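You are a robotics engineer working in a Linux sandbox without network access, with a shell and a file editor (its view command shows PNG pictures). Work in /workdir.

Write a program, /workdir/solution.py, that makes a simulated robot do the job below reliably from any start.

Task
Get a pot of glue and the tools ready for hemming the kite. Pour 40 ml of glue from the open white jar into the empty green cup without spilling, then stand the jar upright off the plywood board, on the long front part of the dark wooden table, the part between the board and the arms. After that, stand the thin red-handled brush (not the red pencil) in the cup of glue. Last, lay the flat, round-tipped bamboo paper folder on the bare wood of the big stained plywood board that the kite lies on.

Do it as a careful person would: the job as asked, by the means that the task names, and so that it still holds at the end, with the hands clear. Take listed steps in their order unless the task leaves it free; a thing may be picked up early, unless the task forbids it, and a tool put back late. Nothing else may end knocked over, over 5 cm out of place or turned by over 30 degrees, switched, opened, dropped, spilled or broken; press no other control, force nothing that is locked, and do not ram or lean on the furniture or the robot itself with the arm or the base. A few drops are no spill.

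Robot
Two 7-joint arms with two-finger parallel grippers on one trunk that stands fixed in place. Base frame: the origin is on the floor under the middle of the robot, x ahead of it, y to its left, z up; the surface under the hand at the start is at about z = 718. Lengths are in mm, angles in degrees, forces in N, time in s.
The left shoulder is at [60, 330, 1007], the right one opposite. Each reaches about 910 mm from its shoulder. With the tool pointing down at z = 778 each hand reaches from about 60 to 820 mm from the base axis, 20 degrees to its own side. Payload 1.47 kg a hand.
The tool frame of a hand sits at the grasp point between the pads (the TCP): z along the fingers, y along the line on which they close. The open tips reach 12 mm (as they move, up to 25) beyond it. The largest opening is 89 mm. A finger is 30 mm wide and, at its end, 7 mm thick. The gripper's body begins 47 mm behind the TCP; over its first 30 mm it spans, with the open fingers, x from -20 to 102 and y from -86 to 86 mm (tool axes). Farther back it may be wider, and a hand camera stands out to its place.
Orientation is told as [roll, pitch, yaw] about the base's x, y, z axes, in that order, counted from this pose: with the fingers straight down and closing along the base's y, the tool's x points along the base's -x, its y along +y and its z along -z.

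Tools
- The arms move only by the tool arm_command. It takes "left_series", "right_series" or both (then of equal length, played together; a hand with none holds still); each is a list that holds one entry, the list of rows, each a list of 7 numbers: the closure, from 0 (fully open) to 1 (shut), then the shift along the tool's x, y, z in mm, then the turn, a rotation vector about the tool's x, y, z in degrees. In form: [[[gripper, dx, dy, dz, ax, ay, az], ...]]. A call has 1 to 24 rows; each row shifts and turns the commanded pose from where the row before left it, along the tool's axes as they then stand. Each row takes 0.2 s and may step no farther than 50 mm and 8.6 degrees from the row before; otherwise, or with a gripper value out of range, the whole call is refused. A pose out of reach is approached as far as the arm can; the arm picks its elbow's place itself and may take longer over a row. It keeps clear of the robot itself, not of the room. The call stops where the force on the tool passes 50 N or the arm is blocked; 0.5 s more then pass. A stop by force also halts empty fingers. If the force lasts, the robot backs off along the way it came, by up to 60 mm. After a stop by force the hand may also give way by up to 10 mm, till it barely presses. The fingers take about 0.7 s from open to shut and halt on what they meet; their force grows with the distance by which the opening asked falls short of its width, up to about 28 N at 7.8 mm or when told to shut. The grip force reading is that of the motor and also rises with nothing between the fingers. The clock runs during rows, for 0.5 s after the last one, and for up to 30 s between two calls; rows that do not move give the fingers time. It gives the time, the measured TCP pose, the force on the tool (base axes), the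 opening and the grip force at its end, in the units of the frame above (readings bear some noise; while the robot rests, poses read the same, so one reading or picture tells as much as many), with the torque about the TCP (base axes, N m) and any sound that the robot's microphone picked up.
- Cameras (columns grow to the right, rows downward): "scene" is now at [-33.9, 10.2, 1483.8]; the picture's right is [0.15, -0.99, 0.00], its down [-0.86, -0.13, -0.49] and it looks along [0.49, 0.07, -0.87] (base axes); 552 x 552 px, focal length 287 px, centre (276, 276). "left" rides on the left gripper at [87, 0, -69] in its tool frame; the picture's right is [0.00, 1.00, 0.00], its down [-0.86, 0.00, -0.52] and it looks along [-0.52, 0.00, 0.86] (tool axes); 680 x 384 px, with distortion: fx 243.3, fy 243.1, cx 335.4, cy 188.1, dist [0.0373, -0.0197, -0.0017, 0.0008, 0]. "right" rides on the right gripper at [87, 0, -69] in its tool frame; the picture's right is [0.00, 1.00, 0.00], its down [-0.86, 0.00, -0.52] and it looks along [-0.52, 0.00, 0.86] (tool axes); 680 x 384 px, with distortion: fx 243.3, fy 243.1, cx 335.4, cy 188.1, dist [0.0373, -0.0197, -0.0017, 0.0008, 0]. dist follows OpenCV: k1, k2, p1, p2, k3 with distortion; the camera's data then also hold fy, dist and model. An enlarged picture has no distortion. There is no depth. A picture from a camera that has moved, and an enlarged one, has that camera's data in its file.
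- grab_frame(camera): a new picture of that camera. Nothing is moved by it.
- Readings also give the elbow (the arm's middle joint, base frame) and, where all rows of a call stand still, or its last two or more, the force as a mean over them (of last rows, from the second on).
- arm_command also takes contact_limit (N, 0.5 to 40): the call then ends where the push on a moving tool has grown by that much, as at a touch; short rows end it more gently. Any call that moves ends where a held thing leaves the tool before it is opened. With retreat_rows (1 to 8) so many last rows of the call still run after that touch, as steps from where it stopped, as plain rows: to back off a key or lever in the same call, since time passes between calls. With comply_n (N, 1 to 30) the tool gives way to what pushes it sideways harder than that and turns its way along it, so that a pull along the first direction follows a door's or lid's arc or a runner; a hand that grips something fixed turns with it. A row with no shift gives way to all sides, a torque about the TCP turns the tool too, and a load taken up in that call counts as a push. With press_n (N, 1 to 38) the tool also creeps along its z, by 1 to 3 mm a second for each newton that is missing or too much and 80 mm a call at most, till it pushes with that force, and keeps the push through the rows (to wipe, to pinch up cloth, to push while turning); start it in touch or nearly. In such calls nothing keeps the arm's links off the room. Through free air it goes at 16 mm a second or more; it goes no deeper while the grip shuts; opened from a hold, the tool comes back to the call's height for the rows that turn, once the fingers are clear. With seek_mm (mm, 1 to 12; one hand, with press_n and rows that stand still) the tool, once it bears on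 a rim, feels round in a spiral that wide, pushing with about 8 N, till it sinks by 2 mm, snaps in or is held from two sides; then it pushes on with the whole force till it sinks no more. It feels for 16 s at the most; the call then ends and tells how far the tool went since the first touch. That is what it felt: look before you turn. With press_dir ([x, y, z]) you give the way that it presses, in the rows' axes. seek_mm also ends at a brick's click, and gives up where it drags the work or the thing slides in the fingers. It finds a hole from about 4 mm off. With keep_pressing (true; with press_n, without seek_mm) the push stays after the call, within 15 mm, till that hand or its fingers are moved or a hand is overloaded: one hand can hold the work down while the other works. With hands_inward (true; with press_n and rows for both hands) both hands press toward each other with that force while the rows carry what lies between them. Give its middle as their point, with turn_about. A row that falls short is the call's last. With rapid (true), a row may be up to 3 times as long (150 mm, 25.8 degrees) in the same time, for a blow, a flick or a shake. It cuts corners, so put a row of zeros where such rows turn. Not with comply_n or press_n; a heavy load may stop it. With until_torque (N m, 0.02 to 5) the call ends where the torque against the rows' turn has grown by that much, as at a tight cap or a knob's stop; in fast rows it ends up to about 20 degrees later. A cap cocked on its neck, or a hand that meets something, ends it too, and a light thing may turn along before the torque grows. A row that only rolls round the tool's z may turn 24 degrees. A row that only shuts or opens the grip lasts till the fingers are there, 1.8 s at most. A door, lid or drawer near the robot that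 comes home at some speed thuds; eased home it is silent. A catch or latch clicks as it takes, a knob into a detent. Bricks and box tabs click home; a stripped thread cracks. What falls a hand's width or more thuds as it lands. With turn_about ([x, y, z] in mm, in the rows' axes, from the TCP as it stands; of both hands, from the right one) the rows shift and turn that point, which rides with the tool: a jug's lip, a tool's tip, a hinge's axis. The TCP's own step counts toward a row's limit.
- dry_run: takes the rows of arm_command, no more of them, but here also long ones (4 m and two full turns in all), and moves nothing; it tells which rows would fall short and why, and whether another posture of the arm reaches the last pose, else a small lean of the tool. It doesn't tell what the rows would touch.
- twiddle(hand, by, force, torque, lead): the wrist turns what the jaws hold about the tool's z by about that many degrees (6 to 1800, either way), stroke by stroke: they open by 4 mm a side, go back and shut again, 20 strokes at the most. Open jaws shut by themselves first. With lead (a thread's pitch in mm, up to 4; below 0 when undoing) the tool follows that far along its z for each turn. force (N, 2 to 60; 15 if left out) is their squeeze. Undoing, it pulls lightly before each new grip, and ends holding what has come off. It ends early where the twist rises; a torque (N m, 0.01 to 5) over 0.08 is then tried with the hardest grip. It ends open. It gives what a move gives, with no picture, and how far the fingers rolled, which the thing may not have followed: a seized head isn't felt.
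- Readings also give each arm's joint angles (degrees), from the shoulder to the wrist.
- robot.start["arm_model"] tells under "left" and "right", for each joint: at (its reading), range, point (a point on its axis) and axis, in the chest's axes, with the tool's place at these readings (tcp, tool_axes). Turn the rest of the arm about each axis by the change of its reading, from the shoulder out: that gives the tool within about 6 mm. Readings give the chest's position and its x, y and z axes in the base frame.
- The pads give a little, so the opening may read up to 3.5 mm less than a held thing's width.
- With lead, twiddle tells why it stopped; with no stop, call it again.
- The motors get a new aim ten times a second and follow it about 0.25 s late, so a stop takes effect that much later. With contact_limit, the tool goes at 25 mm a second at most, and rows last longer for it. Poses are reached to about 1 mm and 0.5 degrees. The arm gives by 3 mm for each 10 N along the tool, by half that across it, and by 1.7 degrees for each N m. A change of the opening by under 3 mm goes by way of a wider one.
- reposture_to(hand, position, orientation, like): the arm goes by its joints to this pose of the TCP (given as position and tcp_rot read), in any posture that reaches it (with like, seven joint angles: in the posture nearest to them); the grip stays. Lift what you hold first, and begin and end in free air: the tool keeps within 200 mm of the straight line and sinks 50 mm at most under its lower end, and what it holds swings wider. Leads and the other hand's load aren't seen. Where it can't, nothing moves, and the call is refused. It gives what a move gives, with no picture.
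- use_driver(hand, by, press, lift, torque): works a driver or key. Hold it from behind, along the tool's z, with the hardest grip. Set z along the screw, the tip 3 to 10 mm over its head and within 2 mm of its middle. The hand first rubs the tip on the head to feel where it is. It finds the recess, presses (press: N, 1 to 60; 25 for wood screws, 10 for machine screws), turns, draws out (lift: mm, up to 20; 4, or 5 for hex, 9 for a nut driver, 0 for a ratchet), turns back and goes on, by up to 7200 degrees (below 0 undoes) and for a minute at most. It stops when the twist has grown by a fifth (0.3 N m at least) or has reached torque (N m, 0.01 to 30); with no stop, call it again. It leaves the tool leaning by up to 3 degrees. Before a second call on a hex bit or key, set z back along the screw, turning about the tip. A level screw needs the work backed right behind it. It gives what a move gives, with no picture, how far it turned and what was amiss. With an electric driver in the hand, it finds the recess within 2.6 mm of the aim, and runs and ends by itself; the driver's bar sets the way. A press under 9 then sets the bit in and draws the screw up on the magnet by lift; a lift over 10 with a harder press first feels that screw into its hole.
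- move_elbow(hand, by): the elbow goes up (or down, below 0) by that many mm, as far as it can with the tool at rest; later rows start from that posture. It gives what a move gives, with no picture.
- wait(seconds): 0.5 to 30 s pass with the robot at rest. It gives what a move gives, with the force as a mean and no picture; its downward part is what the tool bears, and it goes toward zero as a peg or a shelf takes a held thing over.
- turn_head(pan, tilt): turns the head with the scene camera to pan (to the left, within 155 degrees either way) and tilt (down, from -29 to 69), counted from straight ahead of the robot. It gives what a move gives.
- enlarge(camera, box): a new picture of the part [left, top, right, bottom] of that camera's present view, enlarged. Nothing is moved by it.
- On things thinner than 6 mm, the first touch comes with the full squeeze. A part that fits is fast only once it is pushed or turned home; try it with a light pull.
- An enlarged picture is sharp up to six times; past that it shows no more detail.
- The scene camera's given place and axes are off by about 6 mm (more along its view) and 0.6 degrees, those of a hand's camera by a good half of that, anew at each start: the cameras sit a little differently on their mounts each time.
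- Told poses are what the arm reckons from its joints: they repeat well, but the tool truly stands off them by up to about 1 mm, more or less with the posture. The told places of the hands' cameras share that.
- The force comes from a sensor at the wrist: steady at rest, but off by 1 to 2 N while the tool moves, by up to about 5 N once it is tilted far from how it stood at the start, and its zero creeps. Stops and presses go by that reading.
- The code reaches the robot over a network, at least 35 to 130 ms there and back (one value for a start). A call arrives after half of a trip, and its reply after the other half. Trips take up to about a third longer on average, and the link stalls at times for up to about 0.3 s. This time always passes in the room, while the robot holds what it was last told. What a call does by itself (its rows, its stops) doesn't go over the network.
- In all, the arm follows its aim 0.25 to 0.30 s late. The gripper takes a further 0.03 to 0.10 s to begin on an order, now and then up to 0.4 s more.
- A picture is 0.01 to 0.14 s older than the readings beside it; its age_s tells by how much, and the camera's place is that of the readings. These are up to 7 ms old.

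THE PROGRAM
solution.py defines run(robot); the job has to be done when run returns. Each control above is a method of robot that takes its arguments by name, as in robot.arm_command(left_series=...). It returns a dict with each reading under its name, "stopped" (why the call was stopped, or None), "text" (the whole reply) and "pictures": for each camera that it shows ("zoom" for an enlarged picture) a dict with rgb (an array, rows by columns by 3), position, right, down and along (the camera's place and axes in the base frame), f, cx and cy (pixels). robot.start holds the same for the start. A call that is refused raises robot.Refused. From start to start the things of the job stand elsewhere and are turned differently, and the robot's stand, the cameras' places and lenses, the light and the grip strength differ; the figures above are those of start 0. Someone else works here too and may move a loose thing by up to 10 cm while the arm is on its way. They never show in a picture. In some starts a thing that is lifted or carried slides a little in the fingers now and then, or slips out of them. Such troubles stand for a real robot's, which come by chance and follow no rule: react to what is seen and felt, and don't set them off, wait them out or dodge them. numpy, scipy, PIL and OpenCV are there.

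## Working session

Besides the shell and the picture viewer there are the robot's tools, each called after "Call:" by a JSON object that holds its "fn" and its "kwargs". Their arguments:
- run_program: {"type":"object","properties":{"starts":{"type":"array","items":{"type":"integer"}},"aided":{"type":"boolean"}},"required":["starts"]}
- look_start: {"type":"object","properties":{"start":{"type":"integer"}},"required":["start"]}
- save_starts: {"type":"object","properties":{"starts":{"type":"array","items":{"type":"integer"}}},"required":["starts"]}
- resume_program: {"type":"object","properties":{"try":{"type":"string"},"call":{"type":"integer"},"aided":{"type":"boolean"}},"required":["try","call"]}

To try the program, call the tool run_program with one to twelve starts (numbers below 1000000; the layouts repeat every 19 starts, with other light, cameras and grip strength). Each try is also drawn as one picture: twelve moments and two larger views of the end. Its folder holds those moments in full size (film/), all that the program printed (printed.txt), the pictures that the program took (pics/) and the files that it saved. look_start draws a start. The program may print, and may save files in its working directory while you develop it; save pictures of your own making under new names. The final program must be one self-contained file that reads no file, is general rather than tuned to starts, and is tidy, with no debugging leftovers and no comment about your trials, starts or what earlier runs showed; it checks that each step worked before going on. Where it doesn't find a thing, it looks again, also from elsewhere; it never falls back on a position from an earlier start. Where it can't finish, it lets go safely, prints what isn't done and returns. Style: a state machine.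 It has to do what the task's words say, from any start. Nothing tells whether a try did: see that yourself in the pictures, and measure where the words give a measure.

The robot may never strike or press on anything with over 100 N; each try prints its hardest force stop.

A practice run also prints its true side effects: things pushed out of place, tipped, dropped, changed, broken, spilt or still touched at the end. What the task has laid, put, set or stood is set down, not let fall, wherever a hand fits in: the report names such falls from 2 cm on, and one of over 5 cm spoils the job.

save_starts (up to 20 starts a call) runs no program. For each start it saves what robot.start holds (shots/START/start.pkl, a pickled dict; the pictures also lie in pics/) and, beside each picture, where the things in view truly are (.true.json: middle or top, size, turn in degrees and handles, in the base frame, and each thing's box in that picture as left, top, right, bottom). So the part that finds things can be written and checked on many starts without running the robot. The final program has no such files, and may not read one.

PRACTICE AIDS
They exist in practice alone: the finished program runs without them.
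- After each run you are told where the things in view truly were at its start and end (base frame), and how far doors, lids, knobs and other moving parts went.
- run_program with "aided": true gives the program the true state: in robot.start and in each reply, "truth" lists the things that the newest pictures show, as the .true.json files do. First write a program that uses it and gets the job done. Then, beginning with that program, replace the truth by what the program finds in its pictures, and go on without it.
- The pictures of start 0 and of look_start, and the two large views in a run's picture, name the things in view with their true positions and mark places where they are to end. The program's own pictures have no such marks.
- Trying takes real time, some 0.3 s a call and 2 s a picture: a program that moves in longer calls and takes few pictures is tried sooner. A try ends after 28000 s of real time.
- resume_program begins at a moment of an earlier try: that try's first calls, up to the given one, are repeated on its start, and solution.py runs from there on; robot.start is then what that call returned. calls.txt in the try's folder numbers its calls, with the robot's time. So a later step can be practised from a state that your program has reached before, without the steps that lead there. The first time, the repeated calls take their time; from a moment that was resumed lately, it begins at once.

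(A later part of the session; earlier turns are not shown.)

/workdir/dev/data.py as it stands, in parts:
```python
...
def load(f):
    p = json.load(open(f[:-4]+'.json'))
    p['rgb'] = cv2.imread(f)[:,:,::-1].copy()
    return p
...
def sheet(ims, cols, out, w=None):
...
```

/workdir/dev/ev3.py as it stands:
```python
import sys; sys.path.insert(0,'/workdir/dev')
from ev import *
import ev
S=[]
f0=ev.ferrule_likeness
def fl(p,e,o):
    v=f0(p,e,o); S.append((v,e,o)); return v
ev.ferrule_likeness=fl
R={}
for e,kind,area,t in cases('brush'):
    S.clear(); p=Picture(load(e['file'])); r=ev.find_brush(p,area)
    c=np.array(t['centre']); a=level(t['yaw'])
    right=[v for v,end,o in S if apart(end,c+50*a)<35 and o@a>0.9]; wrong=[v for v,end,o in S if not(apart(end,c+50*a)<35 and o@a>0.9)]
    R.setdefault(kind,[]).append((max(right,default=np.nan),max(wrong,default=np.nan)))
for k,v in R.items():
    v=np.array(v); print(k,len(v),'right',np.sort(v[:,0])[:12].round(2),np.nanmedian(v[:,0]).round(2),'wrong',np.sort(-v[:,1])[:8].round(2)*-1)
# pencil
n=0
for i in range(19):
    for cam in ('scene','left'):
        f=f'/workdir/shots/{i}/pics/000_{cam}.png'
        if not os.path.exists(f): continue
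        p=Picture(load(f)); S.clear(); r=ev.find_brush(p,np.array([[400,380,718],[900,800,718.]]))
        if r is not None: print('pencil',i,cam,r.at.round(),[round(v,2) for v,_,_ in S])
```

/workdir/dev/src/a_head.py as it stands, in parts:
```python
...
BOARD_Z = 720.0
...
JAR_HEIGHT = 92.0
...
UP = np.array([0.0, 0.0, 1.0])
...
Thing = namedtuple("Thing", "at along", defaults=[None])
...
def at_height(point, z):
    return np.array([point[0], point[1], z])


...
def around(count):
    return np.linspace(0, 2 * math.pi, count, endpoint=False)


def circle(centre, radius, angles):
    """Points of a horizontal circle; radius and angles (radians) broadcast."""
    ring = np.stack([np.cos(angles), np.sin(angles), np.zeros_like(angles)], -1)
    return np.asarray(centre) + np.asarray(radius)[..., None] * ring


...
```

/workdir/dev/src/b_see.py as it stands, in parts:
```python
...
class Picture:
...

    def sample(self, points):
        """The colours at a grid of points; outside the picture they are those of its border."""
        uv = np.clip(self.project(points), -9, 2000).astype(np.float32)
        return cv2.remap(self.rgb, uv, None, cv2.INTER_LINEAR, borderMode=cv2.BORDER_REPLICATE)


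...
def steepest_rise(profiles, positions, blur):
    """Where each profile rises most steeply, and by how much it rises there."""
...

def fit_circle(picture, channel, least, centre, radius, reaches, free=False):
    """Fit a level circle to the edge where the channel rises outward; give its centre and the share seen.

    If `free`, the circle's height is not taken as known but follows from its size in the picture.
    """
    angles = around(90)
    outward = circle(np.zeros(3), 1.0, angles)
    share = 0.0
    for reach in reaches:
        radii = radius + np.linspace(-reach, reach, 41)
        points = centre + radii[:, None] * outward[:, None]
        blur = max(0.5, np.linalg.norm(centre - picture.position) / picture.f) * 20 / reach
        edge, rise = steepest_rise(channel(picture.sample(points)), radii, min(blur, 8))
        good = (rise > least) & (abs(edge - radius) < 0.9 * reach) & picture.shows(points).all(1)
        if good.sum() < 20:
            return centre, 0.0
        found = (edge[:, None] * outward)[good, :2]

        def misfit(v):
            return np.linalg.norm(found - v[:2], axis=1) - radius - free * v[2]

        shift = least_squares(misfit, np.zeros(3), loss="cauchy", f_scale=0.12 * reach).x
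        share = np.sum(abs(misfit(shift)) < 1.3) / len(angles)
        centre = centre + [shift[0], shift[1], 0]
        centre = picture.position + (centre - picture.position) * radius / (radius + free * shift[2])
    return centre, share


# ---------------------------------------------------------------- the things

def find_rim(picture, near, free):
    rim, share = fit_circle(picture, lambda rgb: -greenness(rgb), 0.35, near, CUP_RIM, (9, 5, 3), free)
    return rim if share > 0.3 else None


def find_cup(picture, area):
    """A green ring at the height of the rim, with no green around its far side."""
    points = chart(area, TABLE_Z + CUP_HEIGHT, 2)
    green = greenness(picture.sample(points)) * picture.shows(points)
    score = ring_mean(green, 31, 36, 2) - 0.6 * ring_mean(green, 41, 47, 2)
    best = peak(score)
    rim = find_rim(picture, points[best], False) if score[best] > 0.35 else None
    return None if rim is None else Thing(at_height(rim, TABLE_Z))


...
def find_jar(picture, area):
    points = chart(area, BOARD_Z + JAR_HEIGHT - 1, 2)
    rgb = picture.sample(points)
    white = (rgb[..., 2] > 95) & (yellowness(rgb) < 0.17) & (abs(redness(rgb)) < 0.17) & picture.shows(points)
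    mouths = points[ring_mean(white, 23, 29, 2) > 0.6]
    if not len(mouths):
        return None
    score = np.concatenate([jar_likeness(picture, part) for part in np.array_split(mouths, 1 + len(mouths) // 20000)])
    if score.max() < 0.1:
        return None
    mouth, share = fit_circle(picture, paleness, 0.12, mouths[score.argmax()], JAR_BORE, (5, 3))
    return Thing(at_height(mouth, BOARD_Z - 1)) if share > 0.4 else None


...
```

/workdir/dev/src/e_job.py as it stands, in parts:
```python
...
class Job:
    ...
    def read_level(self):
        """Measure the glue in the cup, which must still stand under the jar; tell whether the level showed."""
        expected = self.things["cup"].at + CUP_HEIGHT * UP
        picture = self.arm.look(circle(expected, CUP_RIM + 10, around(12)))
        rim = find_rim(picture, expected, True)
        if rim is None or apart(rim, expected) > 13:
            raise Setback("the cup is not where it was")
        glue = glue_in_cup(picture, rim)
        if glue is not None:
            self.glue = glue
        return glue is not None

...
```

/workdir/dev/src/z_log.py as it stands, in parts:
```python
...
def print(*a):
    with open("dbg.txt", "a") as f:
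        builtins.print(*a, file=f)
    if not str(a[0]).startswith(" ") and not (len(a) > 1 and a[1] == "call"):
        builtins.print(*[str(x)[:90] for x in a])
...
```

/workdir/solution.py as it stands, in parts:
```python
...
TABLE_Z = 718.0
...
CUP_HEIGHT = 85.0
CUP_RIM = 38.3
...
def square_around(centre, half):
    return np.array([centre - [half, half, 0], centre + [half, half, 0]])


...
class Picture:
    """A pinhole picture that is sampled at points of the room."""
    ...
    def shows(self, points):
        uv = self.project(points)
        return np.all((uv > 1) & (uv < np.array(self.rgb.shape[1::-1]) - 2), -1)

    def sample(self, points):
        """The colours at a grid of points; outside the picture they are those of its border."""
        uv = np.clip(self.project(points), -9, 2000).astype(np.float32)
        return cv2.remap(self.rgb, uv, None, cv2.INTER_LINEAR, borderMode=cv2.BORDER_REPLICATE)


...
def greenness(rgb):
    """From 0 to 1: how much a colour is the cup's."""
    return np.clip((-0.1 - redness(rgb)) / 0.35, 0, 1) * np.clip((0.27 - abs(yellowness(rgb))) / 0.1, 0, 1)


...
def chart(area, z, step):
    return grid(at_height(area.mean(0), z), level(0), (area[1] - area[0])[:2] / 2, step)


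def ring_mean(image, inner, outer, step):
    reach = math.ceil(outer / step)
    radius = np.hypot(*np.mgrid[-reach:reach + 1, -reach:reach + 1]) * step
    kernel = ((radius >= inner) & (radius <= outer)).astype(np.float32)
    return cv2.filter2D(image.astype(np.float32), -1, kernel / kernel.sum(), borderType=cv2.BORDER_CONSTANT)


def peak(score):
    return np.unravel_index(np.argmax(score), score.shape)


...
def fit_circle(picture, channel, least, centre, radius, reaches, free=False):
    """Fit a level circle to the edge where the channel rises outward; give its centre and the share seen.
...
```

Call:
{"fn": "run_program", "kwargs": {"starts": [0,3], "aided": true}}

```text
start 0: the program ran to its end; ended at 162 s after 138 calls; force stops 0; side effects: none; picture: runs/013_start0/film.png
truly, at the start (base frame, mm): glue jar middle [719.0, 20.0, 766.0], turned 116.0 degrees; rinse cup middle [528.0, 60.0, 761.0], turned 35.0 degrees; bench front leaf top [375.0, 98.0, 718.0], turned -90.0 degrees; glue brush middle [677.0, -249.0, 723.0], turned -84.0 degrees; bamboo paper folder middle [488.0, -126.0, 721.0], turned -5.0 degrees; plywood work board top [910.0, -180.0, 720.0], turned -90.0 degrees; paper offcut middle [490.0, -287.0, 720.0], its own corners [[468.0, -248.0, 718.0], [478.0, -300.0, 722.0], [507.0, -330.0, 718.0], [499.0, -226.0, 718.0]], 100% lying open; paper offcut middle [522.0, -253.0, 719.0], its own corners [[500.0, -223.0, 718.0], [469.0, -245.0, 718.0], [558.0, -286.0, 718.0], [555.0, -253.0, 718.0]], 100% lying open; paper offcut middle [552.0, -220.0, 719.0], its own corners [[532.0, -207.0, 723.0], [535.0, -244.0, 719.0], [567.0, -255.0, 718.0], [568.0, -195.0, 718.0]], 100% lying open; paper offcut middle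 [485.0, -358.0, 720.0], its own corners [[449.0, -344.0, 718.0], [460.0, -370.0, 718.0], [494.0, -373.0, 721.0], [518.0, -345.0, 718.0]], 100% lying open
truly, at the end (base frame, mm): glue jar middle [385.0, 281.0, 764.0], turned 148.0 degrees; rinse cup middle [528.0, 60.0, 761.0], turned 35.0 degrees; bench front leaf top [375.0, 98.0, 718.0], turned -90.0 degrees; glue brush middle [518.0, 83.0, 793.0], turned -70.0 degrees; bamboo paper folder middle [674.0, -207.0, 723.0], turned -90.0 degrees; plywood work board top [910.0, -180.0, 720.0], turned -90.0 degrees; thread spool middle [485.0, 570.0, 739.0], turned -90.0 degrees; clothes peg middle [495.0, 640.0, 723.0], turned -70.0 degrees; clothes peg middle [570.0, 650.0, 723.0], turned -20.0 degrees; pencil middle [630.0, 590.0, 722.0], turned -2.0 degrees; line spool middle [505.0, -428.0, 738.0], turned -70.0 degrees; small open bag middle [505.0, -428.0, 734.0]
All done; the cup holds about 39 ml of glue.
END t 159.8

start 3: the program ran to its end; ended at 160 s after 143 calls; force stops 0; side effects: glue brush is still touched; picture: runs/013_start3/film.png
truly, at the start (base frame, mm): glue jar middle [808.0, 20.0, 766.0], turned 102.0 degrees; rinse cup middle [417.0, 80.0, 761.0], turned 58.0 degrees; bench front leaf top [375.0, 97.0, 718.0], turned -90.0 degrees; glue brush middle [661.0, -213.0, 723.0], turned 78.0 degrees; bamboo paper folder middle [511.0, 93.0, 721.0], turned -101.0 degrees; plywood work board top [910.0, -180.0, 720.0], turned -90.0 degrees; paper offcut middle [522.0, -253.0, 719.0], its own corners [[500.0, -223.0, 718.0], [469.0, -246.0, 718.0], [558.0, -286.0, 718.0], [555.0, -253.0, 718.0]], 100% lying open; paper offcut middle [490.0, -287.0, 720.0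], its own corners [[468.0, -248.0, 718.0], [478.0, -300.0, 722.0], [507.0, -330.0, 718.0], [499.0, -226.0, 718.0]], 100% lying open; paper offcut middle [552.0, -220.0, 719.0], its own corners [[532.0, -207.0, 723.0], [535.0, -244.0, 719.0], [567.0, -255.0, 718.0], [568.0, -196.0, 718.0]], 100% lying open; paper offcut middle [547.0, -314.0, 720.0], its own corners [[542.0, -289.0, 718.0], [533.0, -330.0, 718.0], [558.0, -323.0, 720.0], [559.0, -303.0, 718.0]], 100% lying open; paper offcut middle [523.0, -335.0, 720.0], its own corners [[502.0, -327.0, 719.0], [507.0, -337.0, 719.0], [545.0, -350.0, 718.0], [531.0, -328.0, 718.0]], 100% lying open; paper offcut middle [485.0, -358.0, 720.0], its own corners [[449.0, -344.0, 718.0], [460.0, -370.0, 718.0], [494.0, -373.0, 721.0], [518.0, -345.0, 718.0]], 100% lying open; line spool middle [505.0, -428.0, 738.0], turned -70.0 degrees; small open bag middle [505.0, -428.0, 734.0]; paper scrap middle [713.0, -67.0, 721.0], its own corners [[700.0, -63.0, 720.0], [715.0, -80.0, 720.0], [724.0, -74.0, 720.0], [712.0, -53.0, 720.0]], 100% lying open
truly, at the end (base frame, mm): glue jar middle [323.0, 317.0, 764.0], turned -175.0 degrees; rinse cup middle [417.0, 80.0, 761.0], turned 58.0 degrees; bench front leaf top [375.0, 97.0, 718.0], turned -90.0 degrees; glue brush middle [601.0, -41.0, 909.0], turned -32.0 degrees; bamboo paper folder middle [511.0, 93.0, 721.0], turned -101.0 degrees; plywood work board top [910.0, -180.0, 720.0], turned -90.0 degrees; paper scrap middle [713.0, -67.0, 721.0], its own corners [[700.0, -63.0, 720.0], [715.0, -80.0, 720.0], [724.0, -74.0, 720.0], [712.0, -53.0, 720.0]], 100% lying open; paper offcut middle [552.0, -220.0, 719.0], its own corners [[532.0, -207.0, 723.0], [535.0,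 -244.0, 719.0], [567.0, -255.0, 718.0], [568.0, -196.0, 718.0]], 100% lying open; paper offcut middle [522.0, -253.0, 719.0], its own corners [[500.0, -223.0, 718.0], [469.0, -246.0, 718.0], [558.0, -286.0, 718.0], [555.0, -253.0, 718.0]], 100% lying open; paper offcut middle [490.0, -287.0, 720.0], its own corners [[468.0, -248.0, 718.0], [478.0, -300.0, 722.0], [507.0, -330.0, 718.0], [499.0, -226.0, 718.0]], 100% lying open; thread spool middle [485.0, 570.0, 739.0], turned -90.0 degrees; clothes peg middle [495.0, 640.0, 723.0], turned -70.0 degrees; paper offcut middle [547.0, -314.0, 720.0], its own corners [[542.0, -289.0, 718.0], [533.0, -330.0, 718.0], [558.0, -323.0, 720.0], [559.0, -303.0, 718.0]], 100% lying open; paper offcut middle [523.0, -335.0, 720.0], its own corners [[502.0, -327.0, 719.0], [507.0, -337.0, 719.0], [545.0, -350.0, 718.0], [531.0, -328.0, 718.0]], 100% lying open; glue jar cap middle [903.0, -23.0, 727.0], turned -90.0 degrees; clothes peg middle [570.0, 650.0, 723.0], turned -20.0 degrees
BRING_BRUSH: the cup is not where it was
RECOVER: the right arm fell short of its goal
BRING_BRUSH: no way was found
BRING_BRUSH: no way was found
BRING_BRUSH: no way was found
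BRING_BRUSH: no way was found
BRING_BRUSH: no way was found
BRING_BRUSH: no way was found
BRING_BRUSH: no way was found
BRING_BRUSH: no way was found
BRING_BRUSH: no way was found
BRING_BRUSH: no way was found
BRING_BRUSH: no way was found
BRING_BRUSH: no way was found
BRING_BRUSH: no way was found
BRING_BRUSH: no way was found
Not done: stand the brush in the cup; lay the folder on the board
The hand could not be cleared: no way was found
END t 126.6
```

View /workdir/runs/013_start0/film.png

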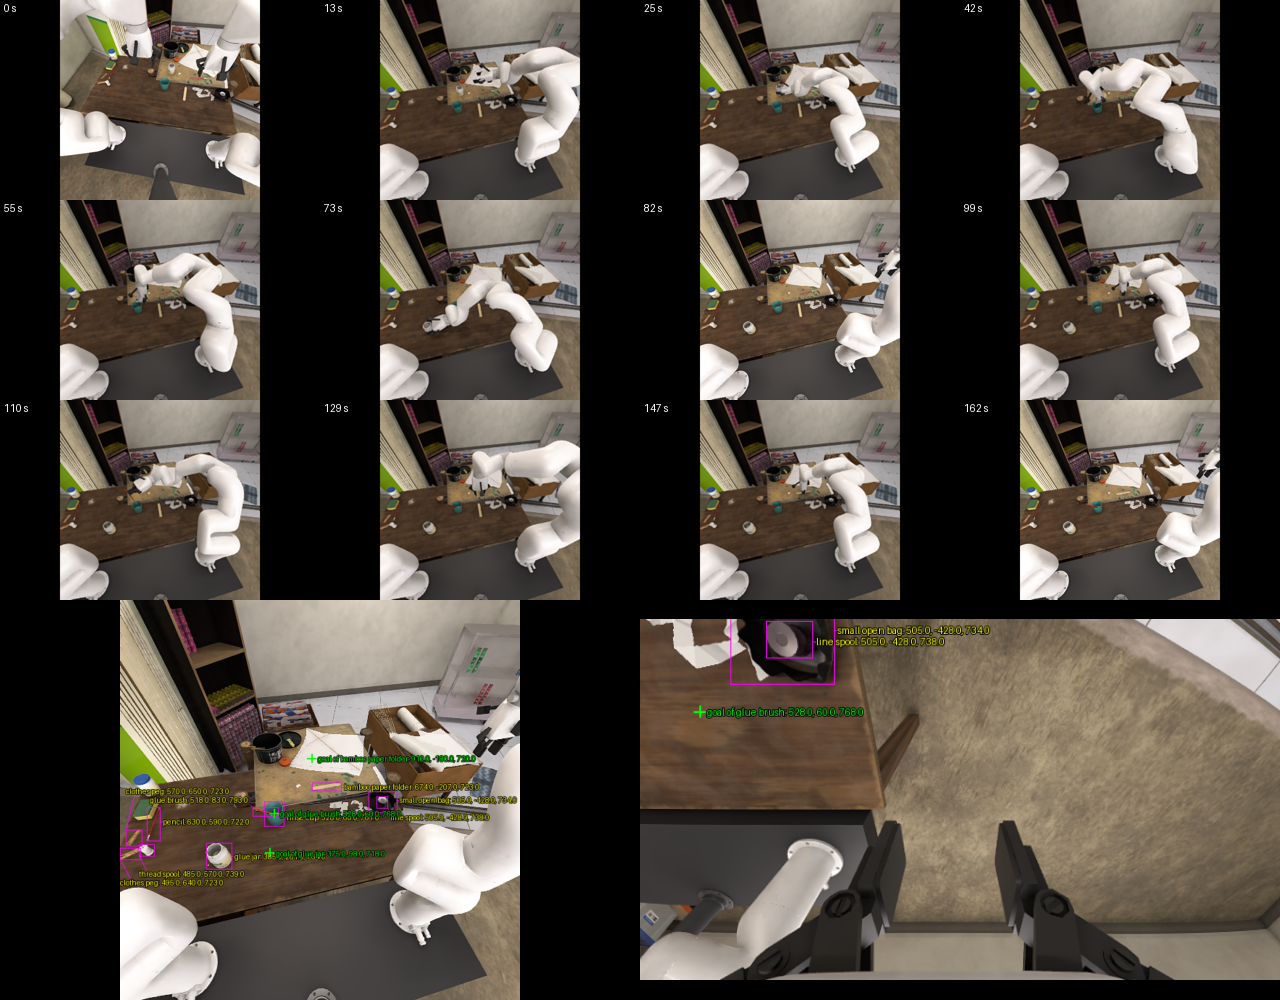

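```bash
cd /workdir; cat runs/013_start0/dbg.txt; echo; head -60 runs/013_start3/dbg.txt | cut -c1-260
```

```text
SURVEY call 0 t 0.0 cpu 0 right [62, -31, -24, 120, -12, 89, -138] w 88.9
   glimpse 6 cup [-0.  -4.5]
   glimpse 7 jar [ 0. -5.]
   glimpse 8 folder [-9.1 -5.5]
TAKE_JAR call 8 t 7.3 cpu 2 right [-37, 0, -8, 98, 0, 82, -45] w 88.9
   confirm 11 jar [-1.4  4.4]
   confirm 15 jar [0.7 5.9]
   confirm 17 jar [0.6 4.6]
   mouth error [ 1.5 -2.1 -2.8] jar [-113.2   -0.    42.1]
BRING_JAR call 22 t 27.1 cpu 3 right [14, 43, 8, 88, 101, 37, -129] w 65.5
   confirm 29 cup [-3.4  0.8]
   confirm 31 cup [-3.2  0.4]
   confirm 34 cup [-3.   0.3]
   level 35 BRING_JAR tilt 0.0 true 62 ml 0.1 True hold [ 51.    0.  -20.6] 22.0
POUR call 35 t 35.7 cpu 3 right [41, 31, -10, 96, 14, 54, -91] w 65.5
   level 40 POUR tilt 78.0 true 78 ml 0.0 True hold [ 51.    0.  -20.6] 22.0
POUR call 40 t 40.5 cpu 3 right [51, 33, -16, 92, -1, 57, -78] w 65.5
   level 44 POUR tilt 84.0 true 84 ml 13.9 True hold [ 51.    0.  -20.6] 22.0
POUR call 44 t 43.9 cpu 3 right [55, 35, -18, 90, -6, 60, -73] w 65.5
   level 48 POUR tilt 90.0 true 90 ml 31.3 True hold [ 51.    0.  -20.6] 22.0
POUR call 48 t 48.0 cpu 3 right [58, 37, -20, 88, -10, 63, -69] w 65.5
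   level 52 POUR tilt 92.4 true 92 ml 41.7 True hold [ 51.    0.  -20.6] 22.0
CHECK_LEVEL call 52 t 52.3 cpu 3 right [59, 38, -20, 86, -12, 66, -68] w 65.5
   level 55 CHECK_LEVEL tilt 92.4 true 62 ml 39.1 True hold [ 51.    0.  -20.6] 22.0
SET_JAR_DOWN call 57 t 62.3 cpu 3 right [9, 42, 10, 92, 63, 77, -131] w 65.5
   stop 65 arm_command stopped in row 17 (right hand): the force on the tool changed by as much as [385.7, 285.7, 754.3] [0.7, 0.0, 0.0]
SURVEY call 68 t 77.4 cpu 4 right [26, 18, 24, 116, 98, 39, -131] w 88.9
   moved 71 SURVEY jar [387.0, 283.0, 810.0] 148.0 -> [385.0, 281.0, 764.0] 148.0 0
   glimpse 73 cup [-0.1 -4.6]
   glimpse 74 jar [-1.2 -4.7]
   glimpse 76 brush [-1.8 -3.7]
   glimpse 77 folder [-9.1 -5.5]
TAKE_BRUSH call 77 t 82.0 cpu 6 right [-39, 0, -6, 98, 0, 82, -45] w 88.9
   confirm 80 brush [-4.2  3.5]
   confirm 84 brush [-3.2  1.5]
   stop 86 arm_command stopped in row 16 (right hand): the force on the tool changed by as much as [668.6, -196.8, 744.7] [0.2, 0.1, 0.4]
BRING_BRUSH call 90 t 103.8 cpu 6 right [11, 41, 2, 88, -1, 51, -83] w 6.6
   brush 91 [-138.     0.    18.3] -1.7
   confirm 94 cup [-4.2  1.9]
   head [-4.   6.6  0. ]
STAND_BRUSH call 95 t 107.8 cpu 6 right [-9, 31, 26, 99, 33, 61, -114] w 6.6
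   brush 96 [-136.1    0.    17.7] -2.0
   brush 98 [-136.     0.    18.3] -1.8
SURVEY call 102 t 119.4 cpu 6 right [-11, 32, 34, 99, 54, 67, -119] w 38.1
   moved 105 SURVEY brush [515.0, 80.0, 911.0] -71.0 -> [518.0, 83.0, 793.0] -70.0 54
   glimpse 107 cup [-4.   1.8]
   glimpse 108 jar [-5.2  1.9]
   glimpse 110 folder [-12.8   1.7]
TAKE_FOLDER call 110 t 122.7 cpu 8 right [-39, 0, -6, 98, 0, 82, -45] w 38.1
   confirm 113 folder [-5.8 -3.7]
   confirm 117 folder [-6.5 -3.5]
   stop 119 arm_command stopped in row 17 (right hand): the force on the tool changed by as much as [482.2, -129.1, 741.0] [0.1, 0.5, -0.1]
LAY_FOLDER call 123 t 142.7 cpu 9 right [1, 18, 24, 129, -13, 35, -140] w 22.0
   stop 126 arm_command stopped in row 17 (right hand): the force on the tool changed by as much as [674.9, -202.0, 745.9] [0.6, 0.2, -0.1]
SURVEY call 130 t 156.2 cpu 10 right [7, 32, 6, 74, -4, 74, -76] w 50.0
   moved 133 SURVEY folder [488.0, -126.0, 721.0] -5.0 -> [674.0, -207.0, 723.0] -90.0 0
   glimpse 135 cup [-4.   1.8]
   glimpse 136 jar [-5.2  1.9]
   glimpse 138 folder [-5.1 -0.6]
All done; the cup holds about 39 ml of glue.
END t 159.8

SURVEY call 0 t 0.0 cpu 0 right [84, -23, -50, 116, -17, 79, -140] w 88.7
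   glimpse 6 cup [-0.2 -7.3]
   glimpse 7 jar [-3.4 -5.2]
   glimpse 8 folder [-1.6 -9.6]
TAKE_JAR call 8 t 7.5 cpu 2 right [-31, 0, -14, 98, 0, 82, -45] w 88.7
   confirm 11 jar [2.7 1.7]
   confirm 15 jar [0.8 3.7]
   confirm 17 jar [1.4 1. ]
   mouth error [ 0.2 -0.5 -3.3] jar [-113.9   -0.2   43.4]
BRING_JAR call 22 t 28.8 cpu 3 right [16, 59, 6, 61, 89, 35, -112] w 66.9
   confirm 29 cup [ 0.1 -0.6]
   confirm 31 cup [-1.3  2.3]
   confirm 34 cup [-1.5  2. ]
   level 35 BRING_JAR tilt 0.0 true 62 ml 0.0 True hold [ 51.    0.  -20.6] 22.0
POUR call 35 t 38.2 cpu 3 right [38, 19, 4, 113, 6, 47, -87] w 66.9
   level 40 POUR tilt 78.0 true 79 ml 0.0 True hold [ 51.    0.  -20.6] 22.0
POUR call 40 t 43.0 cpu 3 right [48, 21, -1, 109, -12, 52, -69] w 66.9
   level 44 POUR tilt 84.0 true 84 ml 21.2 True hold [ 51.    0.  -20.6] 22.0
POUR call 44 t 46.2 cpu 3 right [53, 22, -5, 107, -17, 56, -64] w 66.9
   level 48 POUR tilt 88.6 true 89 ml 25.4 True hold [ 51.    0.  -20.6] 22.0
POUR call 48 t 50.9 cpu 3 right [56, 24, -5, 106, -20, 58, -61] w 66.9
   level 52 POUR tilt 92.3 true 93 ml 35.3 True hold [ 51.    0.  -20.6] 22.0
POUR call 52 t 55.5 cpu 3 right [58, 25, -6, 104, -24, 62, -58] w 66.9
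   level 56 POUR tilt 93.8 true 94 ml 45.2 True hold [ 51.    0.  -20.6] 22.0
CHECK_LEVEL call 56 t 59.6 cpu 3 right [58, 26, -6, 103, -24, 63, -58] w 66.9
   level 59 CHECK_LEVEL tilt 93.8 true 63 ml 43.8 True hold [ 51.    0.  -20.6] 22.0
SET_JAR_DOWN call 61 t 69.8 cpu 3 right [10, 32, 16, 108, 62, 74, -136] w 66.9
   stop 69 arm_command stopped in row 16 (right hand): the force on the tool changed by as much as [321.2, 318.6, 756.1] [3.4, -0.4, 0.0]
SURVEY call 72 t 86.3 cpu 4 right [32, 57, 22, 57, 48, 84, -110] w 88.7
   moved 75 SURVEY jar [323.0, 317.0, 809.0] -175.0 -> [323.0, 317.0, 764.0] -175.0 0
   glimpse 77 cup [-0.2 -7.3]
   glimpse 78 jar [-2.7 -9.9]
   glimpse 80 brush [-1.2 -8.1]
   glimpse 81 folder [-1.5 -9.7]
TAKE_BRUSH call 81 t 89.8 cpu 6 right [-40, 0, -5, 98, 0, 82, -45] w 88.7
   confirm 84 brush [-1.6 -2. ]
   confirm 88 brush [0.4 2. ]
   stop 90 arm_command stopped in row 16 (right hand): the force on the tool changed by as much as [651.0, -259.9, 744.6] [0.6, 0.0, 0.2]
BRING_BRUSH call 94 t 111.8 cpu 6 right [8, 36, -1, 97, 1, 47, 108] w 6.8
   brush 95 [-135.     0.    18.8] -1.6
BRING_BRUSH: the cup is not where it was
RECOVER call 99 t 123.0 cpu 6 right [-11, 62, 60, 68, -12, 89, -109] w 6.8
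RECOVER: the right arm fell short of its goal
RECOVER call 101 t 126.6 cpu 6 right [8, 71, 55, 20, -13, 117, -112] w 6.8
   glimpse 103 cup [-0.2 -7.4]
BRING_BRUSH call 103 t 126.6 cpu 6 right [8, 71, 55, 20, -13, 117, -112] w 6.8
   brush 104 [-132.8    0.    20. ] -1.1
BRING_BRUSH: no way was found
RECOVER call 104 t 126.6 cpu 8 right [8, 71, 55, 20, -13, 117, -112] w 6.8
   glimpse 106 cup [-0.2 -7.3]
BRING_BRUSH call 106 t 126.6 cpu 8 right [8, 71, 55, 20, -13, 117, -112] w 6.8
   brush 107 [-132.8    0.    20. ] -1.1
BRING_BRUSH: no way was found
RECOVER call 107 t 126.6 cpu 11 right [8, 71, 55, 20, -13, 117, -112] w 6.8
   glimpse 109 cup [-0.2 -7.3]
BRING_BRUSH call 109 t 126.6 cpu 11 right [8, 71, 55, 20, -13, 117, -112] w 6.8
   brush 110 [-132.8    0.    20. ] -1.1
BRING_BRUSH: no way was found
RECOVER call 110 t 126.6 cpu 13 right [8, 71, 55, 20, -13, 117, -112] w 6.8
   glimpse 112 cup [-0.2 -7.3]
```

```bash
cd /workdir; cat dev/data.py; cat dev/mont.py; ls runs/013_start3/pics | tr '\n' ' '; sed -n 94,103p runs/013_start3/calls.txt | cut -c1-300
```

```text
import json, glob, os, sys, numpy as np, cv2
def load(f):
    p = json.load(open(f[:-4]+'.json'))
    p['rgb'] = cv2.imread(f)[:,:,::-1].copy()
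    return p
def entries(pattern):
    for d in sorted(glob.glob('/workdir/runs/'+pattern)):
        if not os.path.exists(d+'/log.json'): continue
        log = json.load(open(d+'/log.json'))
        files = sorted(f for f in glob.glob(d+'/pics/*.png') if not os.path.basename(f).startswith('000'))
        assert len(files)==len(log), (d,len(files),len(log))
        k=0; last=None
        for e,f in zip(log,files):
            k = k+1 if e['state']==last else 0
            last=e['state']
            e['file']=f; e['k']=k; e['run']=os.path.basename(d)
            yield e
def sheet(ims, cols, out, w=None):
    H=max(i.shape[0] for i in ims); W=max(i.shape[1] for i in ims)
    rows=(len(ims)+cols-1)//cols
    S=np.zeros((rows*H,cols*W,3),np.uint8)
    for n,i in enumerate(ims):
        i=np.nan_to_num(i).clip(0,255).astype(np.uint8)
        if i.ndim==2: i=np.dstack([i]*3)
        S[n//cols*H:n//cols*H+i.shape[0], n%cols*W:n%cols*W+i.shape[1]]=i
    if w: S=cv2.resize(S,(w,int(S.shape[0]*w/S.shape[1])),interpolation=cv2.INTER_AREA)
    cv2.imwrite(out,S[:,:,::-1])
def label(im,t):
    im=np.ascontiguousarray(np.nan_to_num(im).clip(0,255).astype(np.uint8))
    if im.ndim==2: im=np.dstack([im]*3)
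    cv2.putText(im,t,(4,18),0,0.6,(255,0,255),2); return im
import sys
from PIL import Image, ImageDraw
import os
def mont(out, cols, files, scale=1.0):
    ims=[Image.open(f).convert('RGB') for f in files]
    ims=[im.resize((int(im.width*scale),int(im.height*scale)),Image.LANCZOS) for im in ims]
    w=max(i.width for i in ims); h=max(i.height for i in ims)
    rows=(len(ims)+cols-1)//cols
    W=Image.new('RGB',(w*cols,h*rows))
    d=ImageDraw.Draw(W)
    for j,im in enumerate(ims):
        W.paste(im,((j%cols)*w,(j//cols)*h)); d.text(((j%cols)*w+3,(j//cols)*h+3),os.path.basename(files[j]),fill=(255,0,255))
    W.save(out)
if __name__=='__main__':
    mont(sys.argv[1], int(sys.argv[2]), sys.argv[4:], float(sys.argv[3]))
000_left.json 000_left.png 000_right.json 000_right.png 000_scene.json 000_scene.png 005_scene.json 005_scene.png 006_zoom.json 006_zoom.png 007_zoom.json 007_zoom.png 008_zoom.json 008_zoom.png 009_zoom.json 009_zoom.png 013_zoom.json 013_zoom.png 018_zoom.json 018_zoom.png 020_zoom.json 020_zoom.png 024_zoom.json 024_zoom.png 027_zoom.json 027_zoom.png 031_zoom.json 031_zoom.png 033_zoom.json 033_zoom.png 034_zoom.json 034_zoom.png 036_zoom.json 036_zoom.png 039_zoom.json 039_zoom.png 040_zoom.json 040_zoom.png 041_zoom.json 041_zoom.png 045_zoom.json 045_zoom.png 046_zoom.json 046_zoom.png 050_zoom.json 050_zoom.png 051_zoom.json 051_zoom.png 055_zoom.json 055_zoom.png 056_zoom.json 056_zoom.png 059_zoom.json 059_zoom.png 060_zoom.json 060_zoom.png 064_zoom.json 064_zoom.png 065_zoom.json 065_zoom.png 069_zoom.json 069_zoom.png 073_zoom.json 073_zoom.png 077_zoom.json 077_zoom.png 079_zoom.json 079_zoom.png 089_scene.json 089_scene.png 090_zoom.json 090_zoom.png 091_zoom.json 091_zoom.png 092_zoom.json 092_zoom.png 093_zoom.json 093_zoom.png 094_zoom.json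 094_zoom.png 095_zoom.json 095_zoom.png 099_zoom.json 099_zoom.png 103_zoom.json 103_zoom.png 112_zoom.json 112_zoom.png 117_zoom.json 117_zoom.png 121_zoom.json 121_zoom.png 122_zoom.json 122_zoom.png 123_zoom.json 123_zoom.png 124_zoom.json 124_zoom.png 125_zoom.json 125_zoom.png 126_zoom.json 126_zoom.png 127_zoom.json 127_zoom.png 129_zoom.json 129_zoom.png 130_zoom.json 130_zoom.png 131_zoom.json 131_zoom.png 132_zoom.json 132_zoom.png 133_zoom.json 133_zoom.png 134_zoom.json 134_zoom.png 135_zoom.json 135_zoom.png 136_zoom.json 136_zoom.png 137_zoom.json 137_zoom.png 139_zoom.json 139_zoom.png 140_zoom.json 140_zoom.png 141_zoom.json 141_zoom.png 142_zoom.json 142_zoom.png 143_zoom.json 143_zoom.png 144_zoom.json 144_zoom.png 145_zoom.json 145_zoom.png 146_zoom.json 146_zoom.png 147_zoom.json 147_zoom.png 149_zoom.json 149_zoom.png 150_zoom.json 150_zoom.png 151_zoom.json 151_zoom.png 152_zoom.json 152_zoom.png 153_zoom.json 153_zoom.png 154_zoom.json 154_zoom.png 155_zoom.json 155_zoom.png 156_zoom.json 156_zoom.png 157_zoom.json 157_zoom.png 158_zoom.json 158_zoom.png 159_zoom.json 159_zoom.png 161_zoom.json 161_zoom.png 162_zoom.json 162_zoom.png 163_zoom.json 163_zoom.png 164_zoom.json 164_zoom.png 165_zoom.json 165_zoom.png 166_zoom.json 166_zoom.png 94 111.8 s arm_command
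95 111.9 s enlarge
96 112.1 s dry_run
97 117.5 s arm_command
98 123.0 s arm_command
99 123.1 s enlarge
100 124.5 s arm_command
101 126.6 s arm_command
102 126.7 s enlarge
103 126.8 s enlarge
```

```bash
cd /workdir; P=runs/013_start3/pics; python3 dev/mont.py pics/m.png 2 0.8 $P/112_zoom.png $P/117_zoom.png $P/090_zoom.png $P/121_zoom.png; cat $P/117_zoom.json; python3 - <<'E'
import json
for e in json.load(open('/workdir/runs/013_start3/log.json')):
    if 95<=e['n']<=104: print(e['n'],e['state'],[round(x) for x in e['p']],e['R'])
E
```

```text
{"position": [521.8, 8.3, 993.1], "right": [0.5242, 0.8516, -0.0007], "down": [0.8369, -0.5153, -0.1846], "along": [-0.1576, 0.0962, -0.9828], "f": 226.2, "cx": 334.4, "cy": 184.8, "age_s": 0.045}95 BRING_BRUSH [651, -259, 789] [[-0.21132447458939957, -0.9774158942860959, 0.00036883116167127675], [-0.9774144055969348, 0.21132479645538899, 0.0017059116855773857], [-0.001745328365898309, 1.0842021724855044e-19, -0.9999984769132877]]
99 BRING_BRUSH [538, -2, 882] [[-0.6352480602085908, 0.5244830204018467, -0.566901634599318], [0.3923371983991014, 0.8514199100123806, 0.3480742156305947], [0.6652303546543609, -0.0013031287986054185, -0.7466370450906971]]
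102 RECOVER [584, -30, 959] [[-0.6362349230022428, 0.5254716510722677, -0.5648757975623622], [0.39294669728295256, 0.8508111094240511, 0.3488744031525309], [0.6639262126522416, 0.0, -0.7477980904985317]]
103 RECOVER [584, -30, 959] [[-0.6362349230022428, 0.5254716510722677, -0.5648757975623622], [0.39294669728295256, 0.8508111094240511, 0.3488744031525309], [0.6639262126522416, 0.0, -0.7477980904985317]]
104 BRING_BRUSH [584, -30, 959] [[-0.6362349230022428, 0.5254716510722677, -0.5648757975623622], [0.39294669728295256, 0.8508111094240511, 0.3488744031525309], [0.6639262126522416, 0.0, -0.7477980904985317]]
```

View /workdir/pics/m.png

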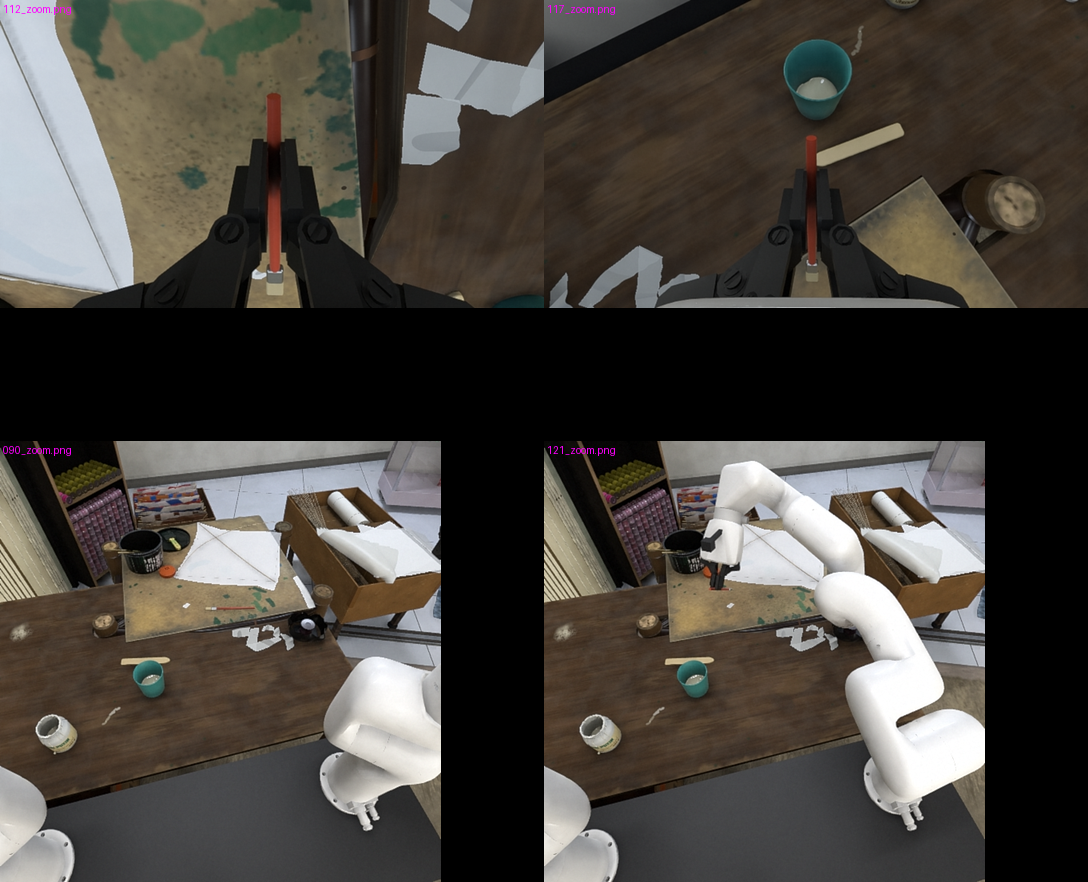

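```bash
cd /workdir; cat > dev/d1.py <<'E'
import sys; sys.path[:0]=['/workdir','/workdir/dev']
from solution import *
import data
pic=Picture(data.load('/workdir/runs/013_start3/pics/117_zoom.png'))
area=square_around(np.array([417,73,718.]),220)
points = chart(area, TABLE_Z + CUP_HEIGHT, 2)
rgb=pic.sample(points)
green = greenness(rgb) * pic.shows(points)
score = ring_mean(green, 31, 36, 2) - 0.6 * ring_mean(green, 41, 47, 2)
best = peak(score)
import builtins
builtins.print(score[best], points[best], fit_circle(pic, lambda rgb: -greenness(rgb), 0.35, points[best], CUP_RIM, (9, 5, 3), False), fit_circle(pic, lambda rgb: -greenness(rgb), 0.35, points[best], CUP_RIM, (9, 5, 3), True))
data.sheet([cv2.resize(x,None,fx=2,fy=2) for x in (rgb*2,green*255)],2,'/workdir/pics/m.png')
E
python3 dev/d1.py; rm -f dbg.txt
```

```text
0.72334516 [421.  77. 803.] (array([418.9295443 ,  79.33228769, 803.        ]), np.float64(0.26666666666666666)) (array([420.07208209,  78.73084145, 811.03921327]), np.float64(0.7555555555555555))
```

```bash
cd /workdir; cat dev/ev.py; cat dev/t4.py
```

```text
import sys, time; sys.path.insert(0,'/workdir/dev')
from data import *
exec(''.join(open('/workdir/dev/src/'+n+'.py').read() for n in ('a_head','b_see')))
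def cases(name, pattern='0[01]*'):
    for e in entries(pattern):
        t=e['truth'][name]
        if not t or e['held']==name or (name=='brush' and e['done']>2): continue
        if e['file'].endswith('scene.png'): continue
        c=np.array(t['centre'],float)
        if e['camera']=='scene':
            if e['state']!='SURVEY': continue
            if e['k']==1 or (e['k']>1 and json.load(open(e['file'][:-4]+'.json'))['f']<700): yield e,'over',WORK_AREA,t; continue
            p=json.load(open(e['file'][:-4]+'.json')); d=c-p['position']
            uv=np.array([p['cx']+p['f']*(d@p['right'])/(d@p['along']),p['cy']+p['f']*(d@p['down'])/(d@p['along'])])
            if np.abs(uv-276).max()<120: yield e,'zoom',square_around(c+[13,-7,0],130),t
        else:
            st=e['state']
            if (name,st) in (('jar','TAKE_JAR'),('brush','TAKE_BRUSH'),('folder','TAKE_FOLDER')) and not e['held'] or name=='cup' and (st=='POUR' and e['k']>0 or st=='STAND_BRUSH' and e['k']==0 and e['run']>'010'):
                yield e,'hand',square_around(c+[13,-7,0],150),t
if __name__=='__main__':
  for name in sys.argv[1:]:
    R={}; bad=[]; T=0; seen=set()
    for e,kind,area,t in cases(name):
        key=(e['run'],kind,tuple(t['centre']),e['done']>2 if name=='cup' else 0)
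        if kind!='hand' and key in seen: continue
        seen.add(key)
        p=Picture(load(e['file'])); t0=time.time(); r=FINDERS[name](p,area); T=max(T,time.time()-t0)
        if r is None: R.setdefault(kind,[]).append([np.nan]*3); bad.append((e['run'],e['n'],kind,None)); continue
        d=r.at[:2]-t['centre'][:2]; a=0
        if r.along is not None:
            a=wrap(heading_of(r.along)-t['yaw']); 
            if name=='folder': a=wrap(2*a)/2
        R.setdefault(kind,[]).append([*d,a])
        if np.hypot(*d)>(9 if kind=='hand' else 35) or abs(a)>5: bad.append((e['run'],e['n'],kind,d.round().tolist(),round(a)))
    for k,v in R.items():
        v=np.array(v); print(name,k,len(v),'miss',np.isnan(v[:,0]).sum(),'med',np.nanmedian(v,0).round(1),'q90',np.nanquantile(abs(v),.9,axis=0).round(1))
    print(' T',round(T,2),bad[:14])
import pickle, time, types, sys
sys.path.insert(0,'/workdir/dev')
from kin import truth
from data import *
exec(''.join(open('/workdir/dev/src/'+n+'.py').read() for n in ('a_head','b_see','c_arm','d_plan')))
def f(r): return None if r is None else (r.arm.name[0], round(facing(r.poses[-1])), round(dip_of(r.poses[-1])), np.degrees(r.last_posture).round().astype(int).tolist())
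def g(r,start):
    if r is None: return None
    P=r.poses; mid=(P[0].p+P[8].p)/2
    return f"lift {P[0].p[2]-start.p[2]:.0f} bend {apart(P[4].p,mid):.0f} spin {8*wrap(facing(P[1])-facing(P[0])):.0f} to {P[9].p.round().astype(int).tolist()} h {facing(P[9]):.0f}"
def fi(g):
    t=time.time(); r=next(filter(None,g),None); return r, round(time.time()-t,1)
SURF={}
for e in entries('010*'):
    if e['camera']=='scene' and e['state']=='SURVEY' and e['k']==1 and e['done']==3: SURF.setdefault(e['truth']['board']['top'][1],e)
SURF={k:Surfaces(Picture(load(e['file']))) for k,e in SURF.items()}
rng=np.random.default_rng(int(sys.argv[1])); J=float(sys.argv[2]); V=len(sys.argv)>3
for i in range(19):
    robot=types.SimpleNamespace(start=pickle.load(open(f'/workdir/shots/{i}/start.pkl','rb')))
    L=Link(robot); arms=[Arm(L,n) for n in ('right','left')]
    T=truth(i); S=SURF[T['plywood work board']['top'][1]]
    def th(n):
        c=np.array(T[n]['centre'],float)+J*level(rng.uniform(0,360)); c[0]=max(c[0],215); return Thing(at_height(c,719 if 'jar' in n else 718), level(T[n]['yaw']))
    jar,cup,br,fo=map(th,('glue jar','rinse cup','glue brush','bamboo paper folder'))
    cols=[(*cup.at[:2],CUP_RIM,803)]+S.columns(); hold=jar_hold(GRIPPED_MOUTH); out=[]
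    r,t=fi(take_routes(arms,[None]*2,lambda a:jar_approaches(a,jar),89,cols,lambda a,q,gr:pour_routes(a,q,shifted(gr,130*UP),hold,cup))); out.append(('jar',f(r),t))
    bad=r is None
    if r:
        a=r.arm; pr,t=fi(pour_routes(a,r.last_posture,shifted(r.poses[-1],130*UP),hold,cup))
        up=pour_pose(hold,cup,facing(pr.poses[-1]),0,15); q=a.trace(pr.last_posture,pr.poses[::-1][:5]+[up])
        L.readings[a.name+'_joint angles']=np.degrees(q); L.readings[a.name+'_position']=up.p; L.readings[a.name+'_tcp_rot']=Rotation.from_matrix(up.R@TOOL_DOWN).as_euler('xyz',degrees=True)
        S2=types.SimpleNamespace(**S.__dict__); tb=S.table.copy(); S.table=S.table|(S.points[...,0]<540)&(S.points[...,0]>200)&(S.points[...,1]>-150)
        d,t=fi(jar_down_routes(a,hold,S.places_for_jar(cup,fo,a.side),cols)); bad|=d is None
        if d: jp=in_room(d.poses[1],hold.point); cols=cols+[(*jp[:2],JAR_RADIUS,812)]; out.append(('down',jp[:2].round().tolist(),t))
    on=lambda a,q,gr:brush_routes(a,q,shifted(gr,42*UP),brush_hold(gr),cup,fo,cols)
    r,t=fi(take_routes(arms,[None]*2,lambda a:brush_approaches(br,38),38,cols,on)); out.append(('brush',f(r),t)); bad|=r is None
    if r:
        c,t=fi(on(r.arm,r.last_posture,r.poses[-1])); out.append(g(c,shifted(r.poses[-1],42*UP))); lean=level(facing(c.poses[-1]))
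        cols=cols+[(*(cup.at + o * lean)[:2], 0.3 * o, TABLE_Z + 50 + 1.25 * o) for o in (40, 60, 80)]
    pl=S.places_for_folder()
    on=lambda a,q,gr:folder_routes(a,q,shifted(gr,42*UP),folder_hold(gr,fo),pl,cols)
    r,t=fi(take_routes(arms,[None]*2,lambda a:folder_approaches(fo,50),50,cols,on)); out.append(('folder',f(r),t)); bad|=r is None
    if r: c,t=fi(on(r.arm,r.last_posture,r.poses[-1])); out.append(g(c,shifted(r.poses[-1],42*UP)))
    if bad: print('BAD',i,[o[:2] if isinstance(o,tuple) and o[1] is None else '' for o in out],[x.at[:2].round().tolist() for x in (jar,cup,br,fo)],round(heading_of(br.along)),round(heading_of(fo.along)))
    elif V: print(i,*[(o[0],o[1][:3],o[2]) if isinstance(o,tuple) else o for o in out])
```

```bash
cd /workdir; cp -r dev/src dev/src_v1; python3 dev/ev.py cup jar; python3 - <<'E'
import re
p='/workdir/dev/src/b_see.py'
s=open(p).read()
old=s[s.index('def fit_circle'):s.index('# ---------------------------------------------------------------- the things')]
new='''def fit_circle(picture, channel, least, centre, radius, reaches):
    """Fit a level circle to the edge where the channel rises outward; give its centre and the share seen.

    The circle's distance from the camera follows from its size in the picture.
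    """
    angles = around(90)
    outward = circle(np.zeros(3), 1.0, angles)
    share, expected = 0.0, np.linalg.norm(centre - picture.position)
    for reach in reaches:
        distance = np.linalg.norm(centre - picture.position)
        radii = radius + np.linspace(-reach, reach, 41)
        points = centre + radii[:, None] * outward[:, None]
        blur = max(0.5, distance / picture.f) * 20 / reach
        edge, rise = steepest_rise(channel(picture.sample(points)), radii, min(blur, 8))
        good = (rise > least) & (abs(edge - radius) < 0.9 * reach) & picture.shows(points).all(1)
        if good.sum() < 20:
            return centre, 0.0
        found = (edge[:, None] * outward)[good, :2]

        def misfit(v):
            return np.linalg.norm(found - v[:2], axis=1) - radius - v[2]

        shift = least_squares(misfit, np.zeros(3), loss="cauchy", f_scale=0.12 * reach).x
        share = np.sum(abs(misfit(shift)) < 1.3) / len(angles)
        centre = picture.position + (centre + [*shift[:2], 0] - picture.position) * radius / (radius + shift[2])
    return centre, share * (abs(np.linalg.norm(centre - picture.position) / expected - 1) < 0.15)


'''
s=s.replace(old,new)
s=s.replace('''    def sample(self, points):''','''    def behind(self, point, z):
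        """The point at the height z that lies in the same line of sight."""
        return self.position + (point - self.position) * (z - self.position[2]) / (point[2] - self.position[2])

    def sample(self, points):''')
s=s.replace('''def find_rim(picture, near, free):
    rim, share = fit_circle(picture, lambda rgb: -greenness(rgb), 0.35, near, CUP_RIM, (9, 5, 3), free)''','''def find_rim(picture, near):
    rim, share = fit_circle(picture, lambda rgb: -greenness(rgb), 0.35, near, CUP_RIM, (9, 5, 3))''')
s=s.replace('''find_rim(picture, points[best], False) if score[best] > 0.35 else None
    return None if rim is None else Thing(at_height(rim, TABLE_Z))''','''find_rim(picture, points[best]) if score[best] > 0.35 else None
    return None if rim is None else Thing(picture.behind(rim, TABLE_Z + CUP_HEIGHT) - CUP_HEIGHT * UP)''')
s=s.replace('''return Thing(at_height(mouth, BOARD_Z - 1)) if''','''return Thing(picture.behind(mouth, BOARD_Z - 1 + JAR_HEIGHT) - JAR_HEIGHT * UP) if''')
open(p,'w').write(s)
p='/workdir/dev/src/e_job.py'
s=open(p).read()
s=s.replace("find_rim(picture, expected, True)","find_rim(picture, expected)")
open(p,'w').write(s)
E
grep -n "find_rim" dev/ev2.py dev/ev3.py dev/lv.py;  python3 dev/ev.py cup jar
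```

```text
cup over 39 miss 0 med [3.2 0.1 0. ] q90 [11.3 15.2  0. ]
cup zoom 39 miss 0 med [ 2.2 -1.1  0. ] q90 [10.6 14.7  0. ]
cup hand 192 miss 35 med [-1.2  2.   0. ] q90 [3.1 5.  0. ]
 T 0.06 [('012_start10', 29, 'hand', None), ('012_start10', 33, 'hand', None), ('012_start10', 34, 'hand', None), ('012_start10', 36, 'hand', None), ('012_start10', 38, 'hand', None), ('012_start10', 40, 'hand', None), ('012_start10', 42, 'hand', None), ('012_start10', 44, 'hand', None), ('012_start10', 46, 'hand', None), ('012_start10', 51, 'hand', None), ('012_start10', 52, 'hand', None), ('012_start10', 56, 'hand', None), ('012_start10', 69, 'hand', None), ('012_start10', 70, 'hand', None)]
jar over 40 miss 0 med [ 2.9 -0.7  0. ] q90 [13.5 17.1  0. ]
jar zoom 40 miss 0 med [ 0.9 -2.   0. ] q90 [12.1 16.5  0. ]
jar hand 71 miss 3 med [0.4 1.4 0. ] q90 [4.2 5.8 0. ]
 T 0.15 [('010_start24', 16, 'hand', None), ('010_start36', 16, 'hand', None), ('010_start36', 38, 'hand', None)]
dev/ev2.py:33:        p=Picture(load(e['file'])); rim=find_rim(p,at_height(e['truth']['cup']['centre'],803.),True)
cup over 39 miss 0 med [ 2.1 -0.1  0. ] q90 [10.2 15.3  0. ]
cup zoom 39 miss 0 med [ 1.2 -1.2  0. ] q90 [ 9.2 14.5  0. ]
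cup hand 192 miss 1 med [-0.5  0.7  0. ] q90 [2.8 3.8 0. ]
 T 0.05 [('013_start0', 96, 'hand', None)]
jar over 40 miss 0 med [ 2.6 -0.8  0. ] q90 [11.8 17.3  0. ]
jar zoom 40 miss 0 med [ 1.  -1.9  0. ] q90 [12.3 16.6  0. ]
jar hand 71 miss 2 med [0.7 1.7 0. ] q90 [4.4 5.9 0. ]
 T 0.15 [('010_start36', 16, 'hand', None), ('010_start36', 38, 'hand', None)]
```

```bash
cd /workdir; cat dev/s1.py; python3 dev/s1.py 013_start3
```

```text
import sys; sys.path.insert(0,'/workdir/dev')
from data import *
ims=[]
for e in entries(sys.argv[1]):
    if 'tag' in e:
        im=load(e['file'])['rgb']; s=260/max(im.shape[:2]); ims.append(label(cv2.resize(im,None,fx=s,fy=s,interpolation=cv2.INTER_AREA),e['tag']))
sheet(ims,7,'/workdir/pics/m.png')
```

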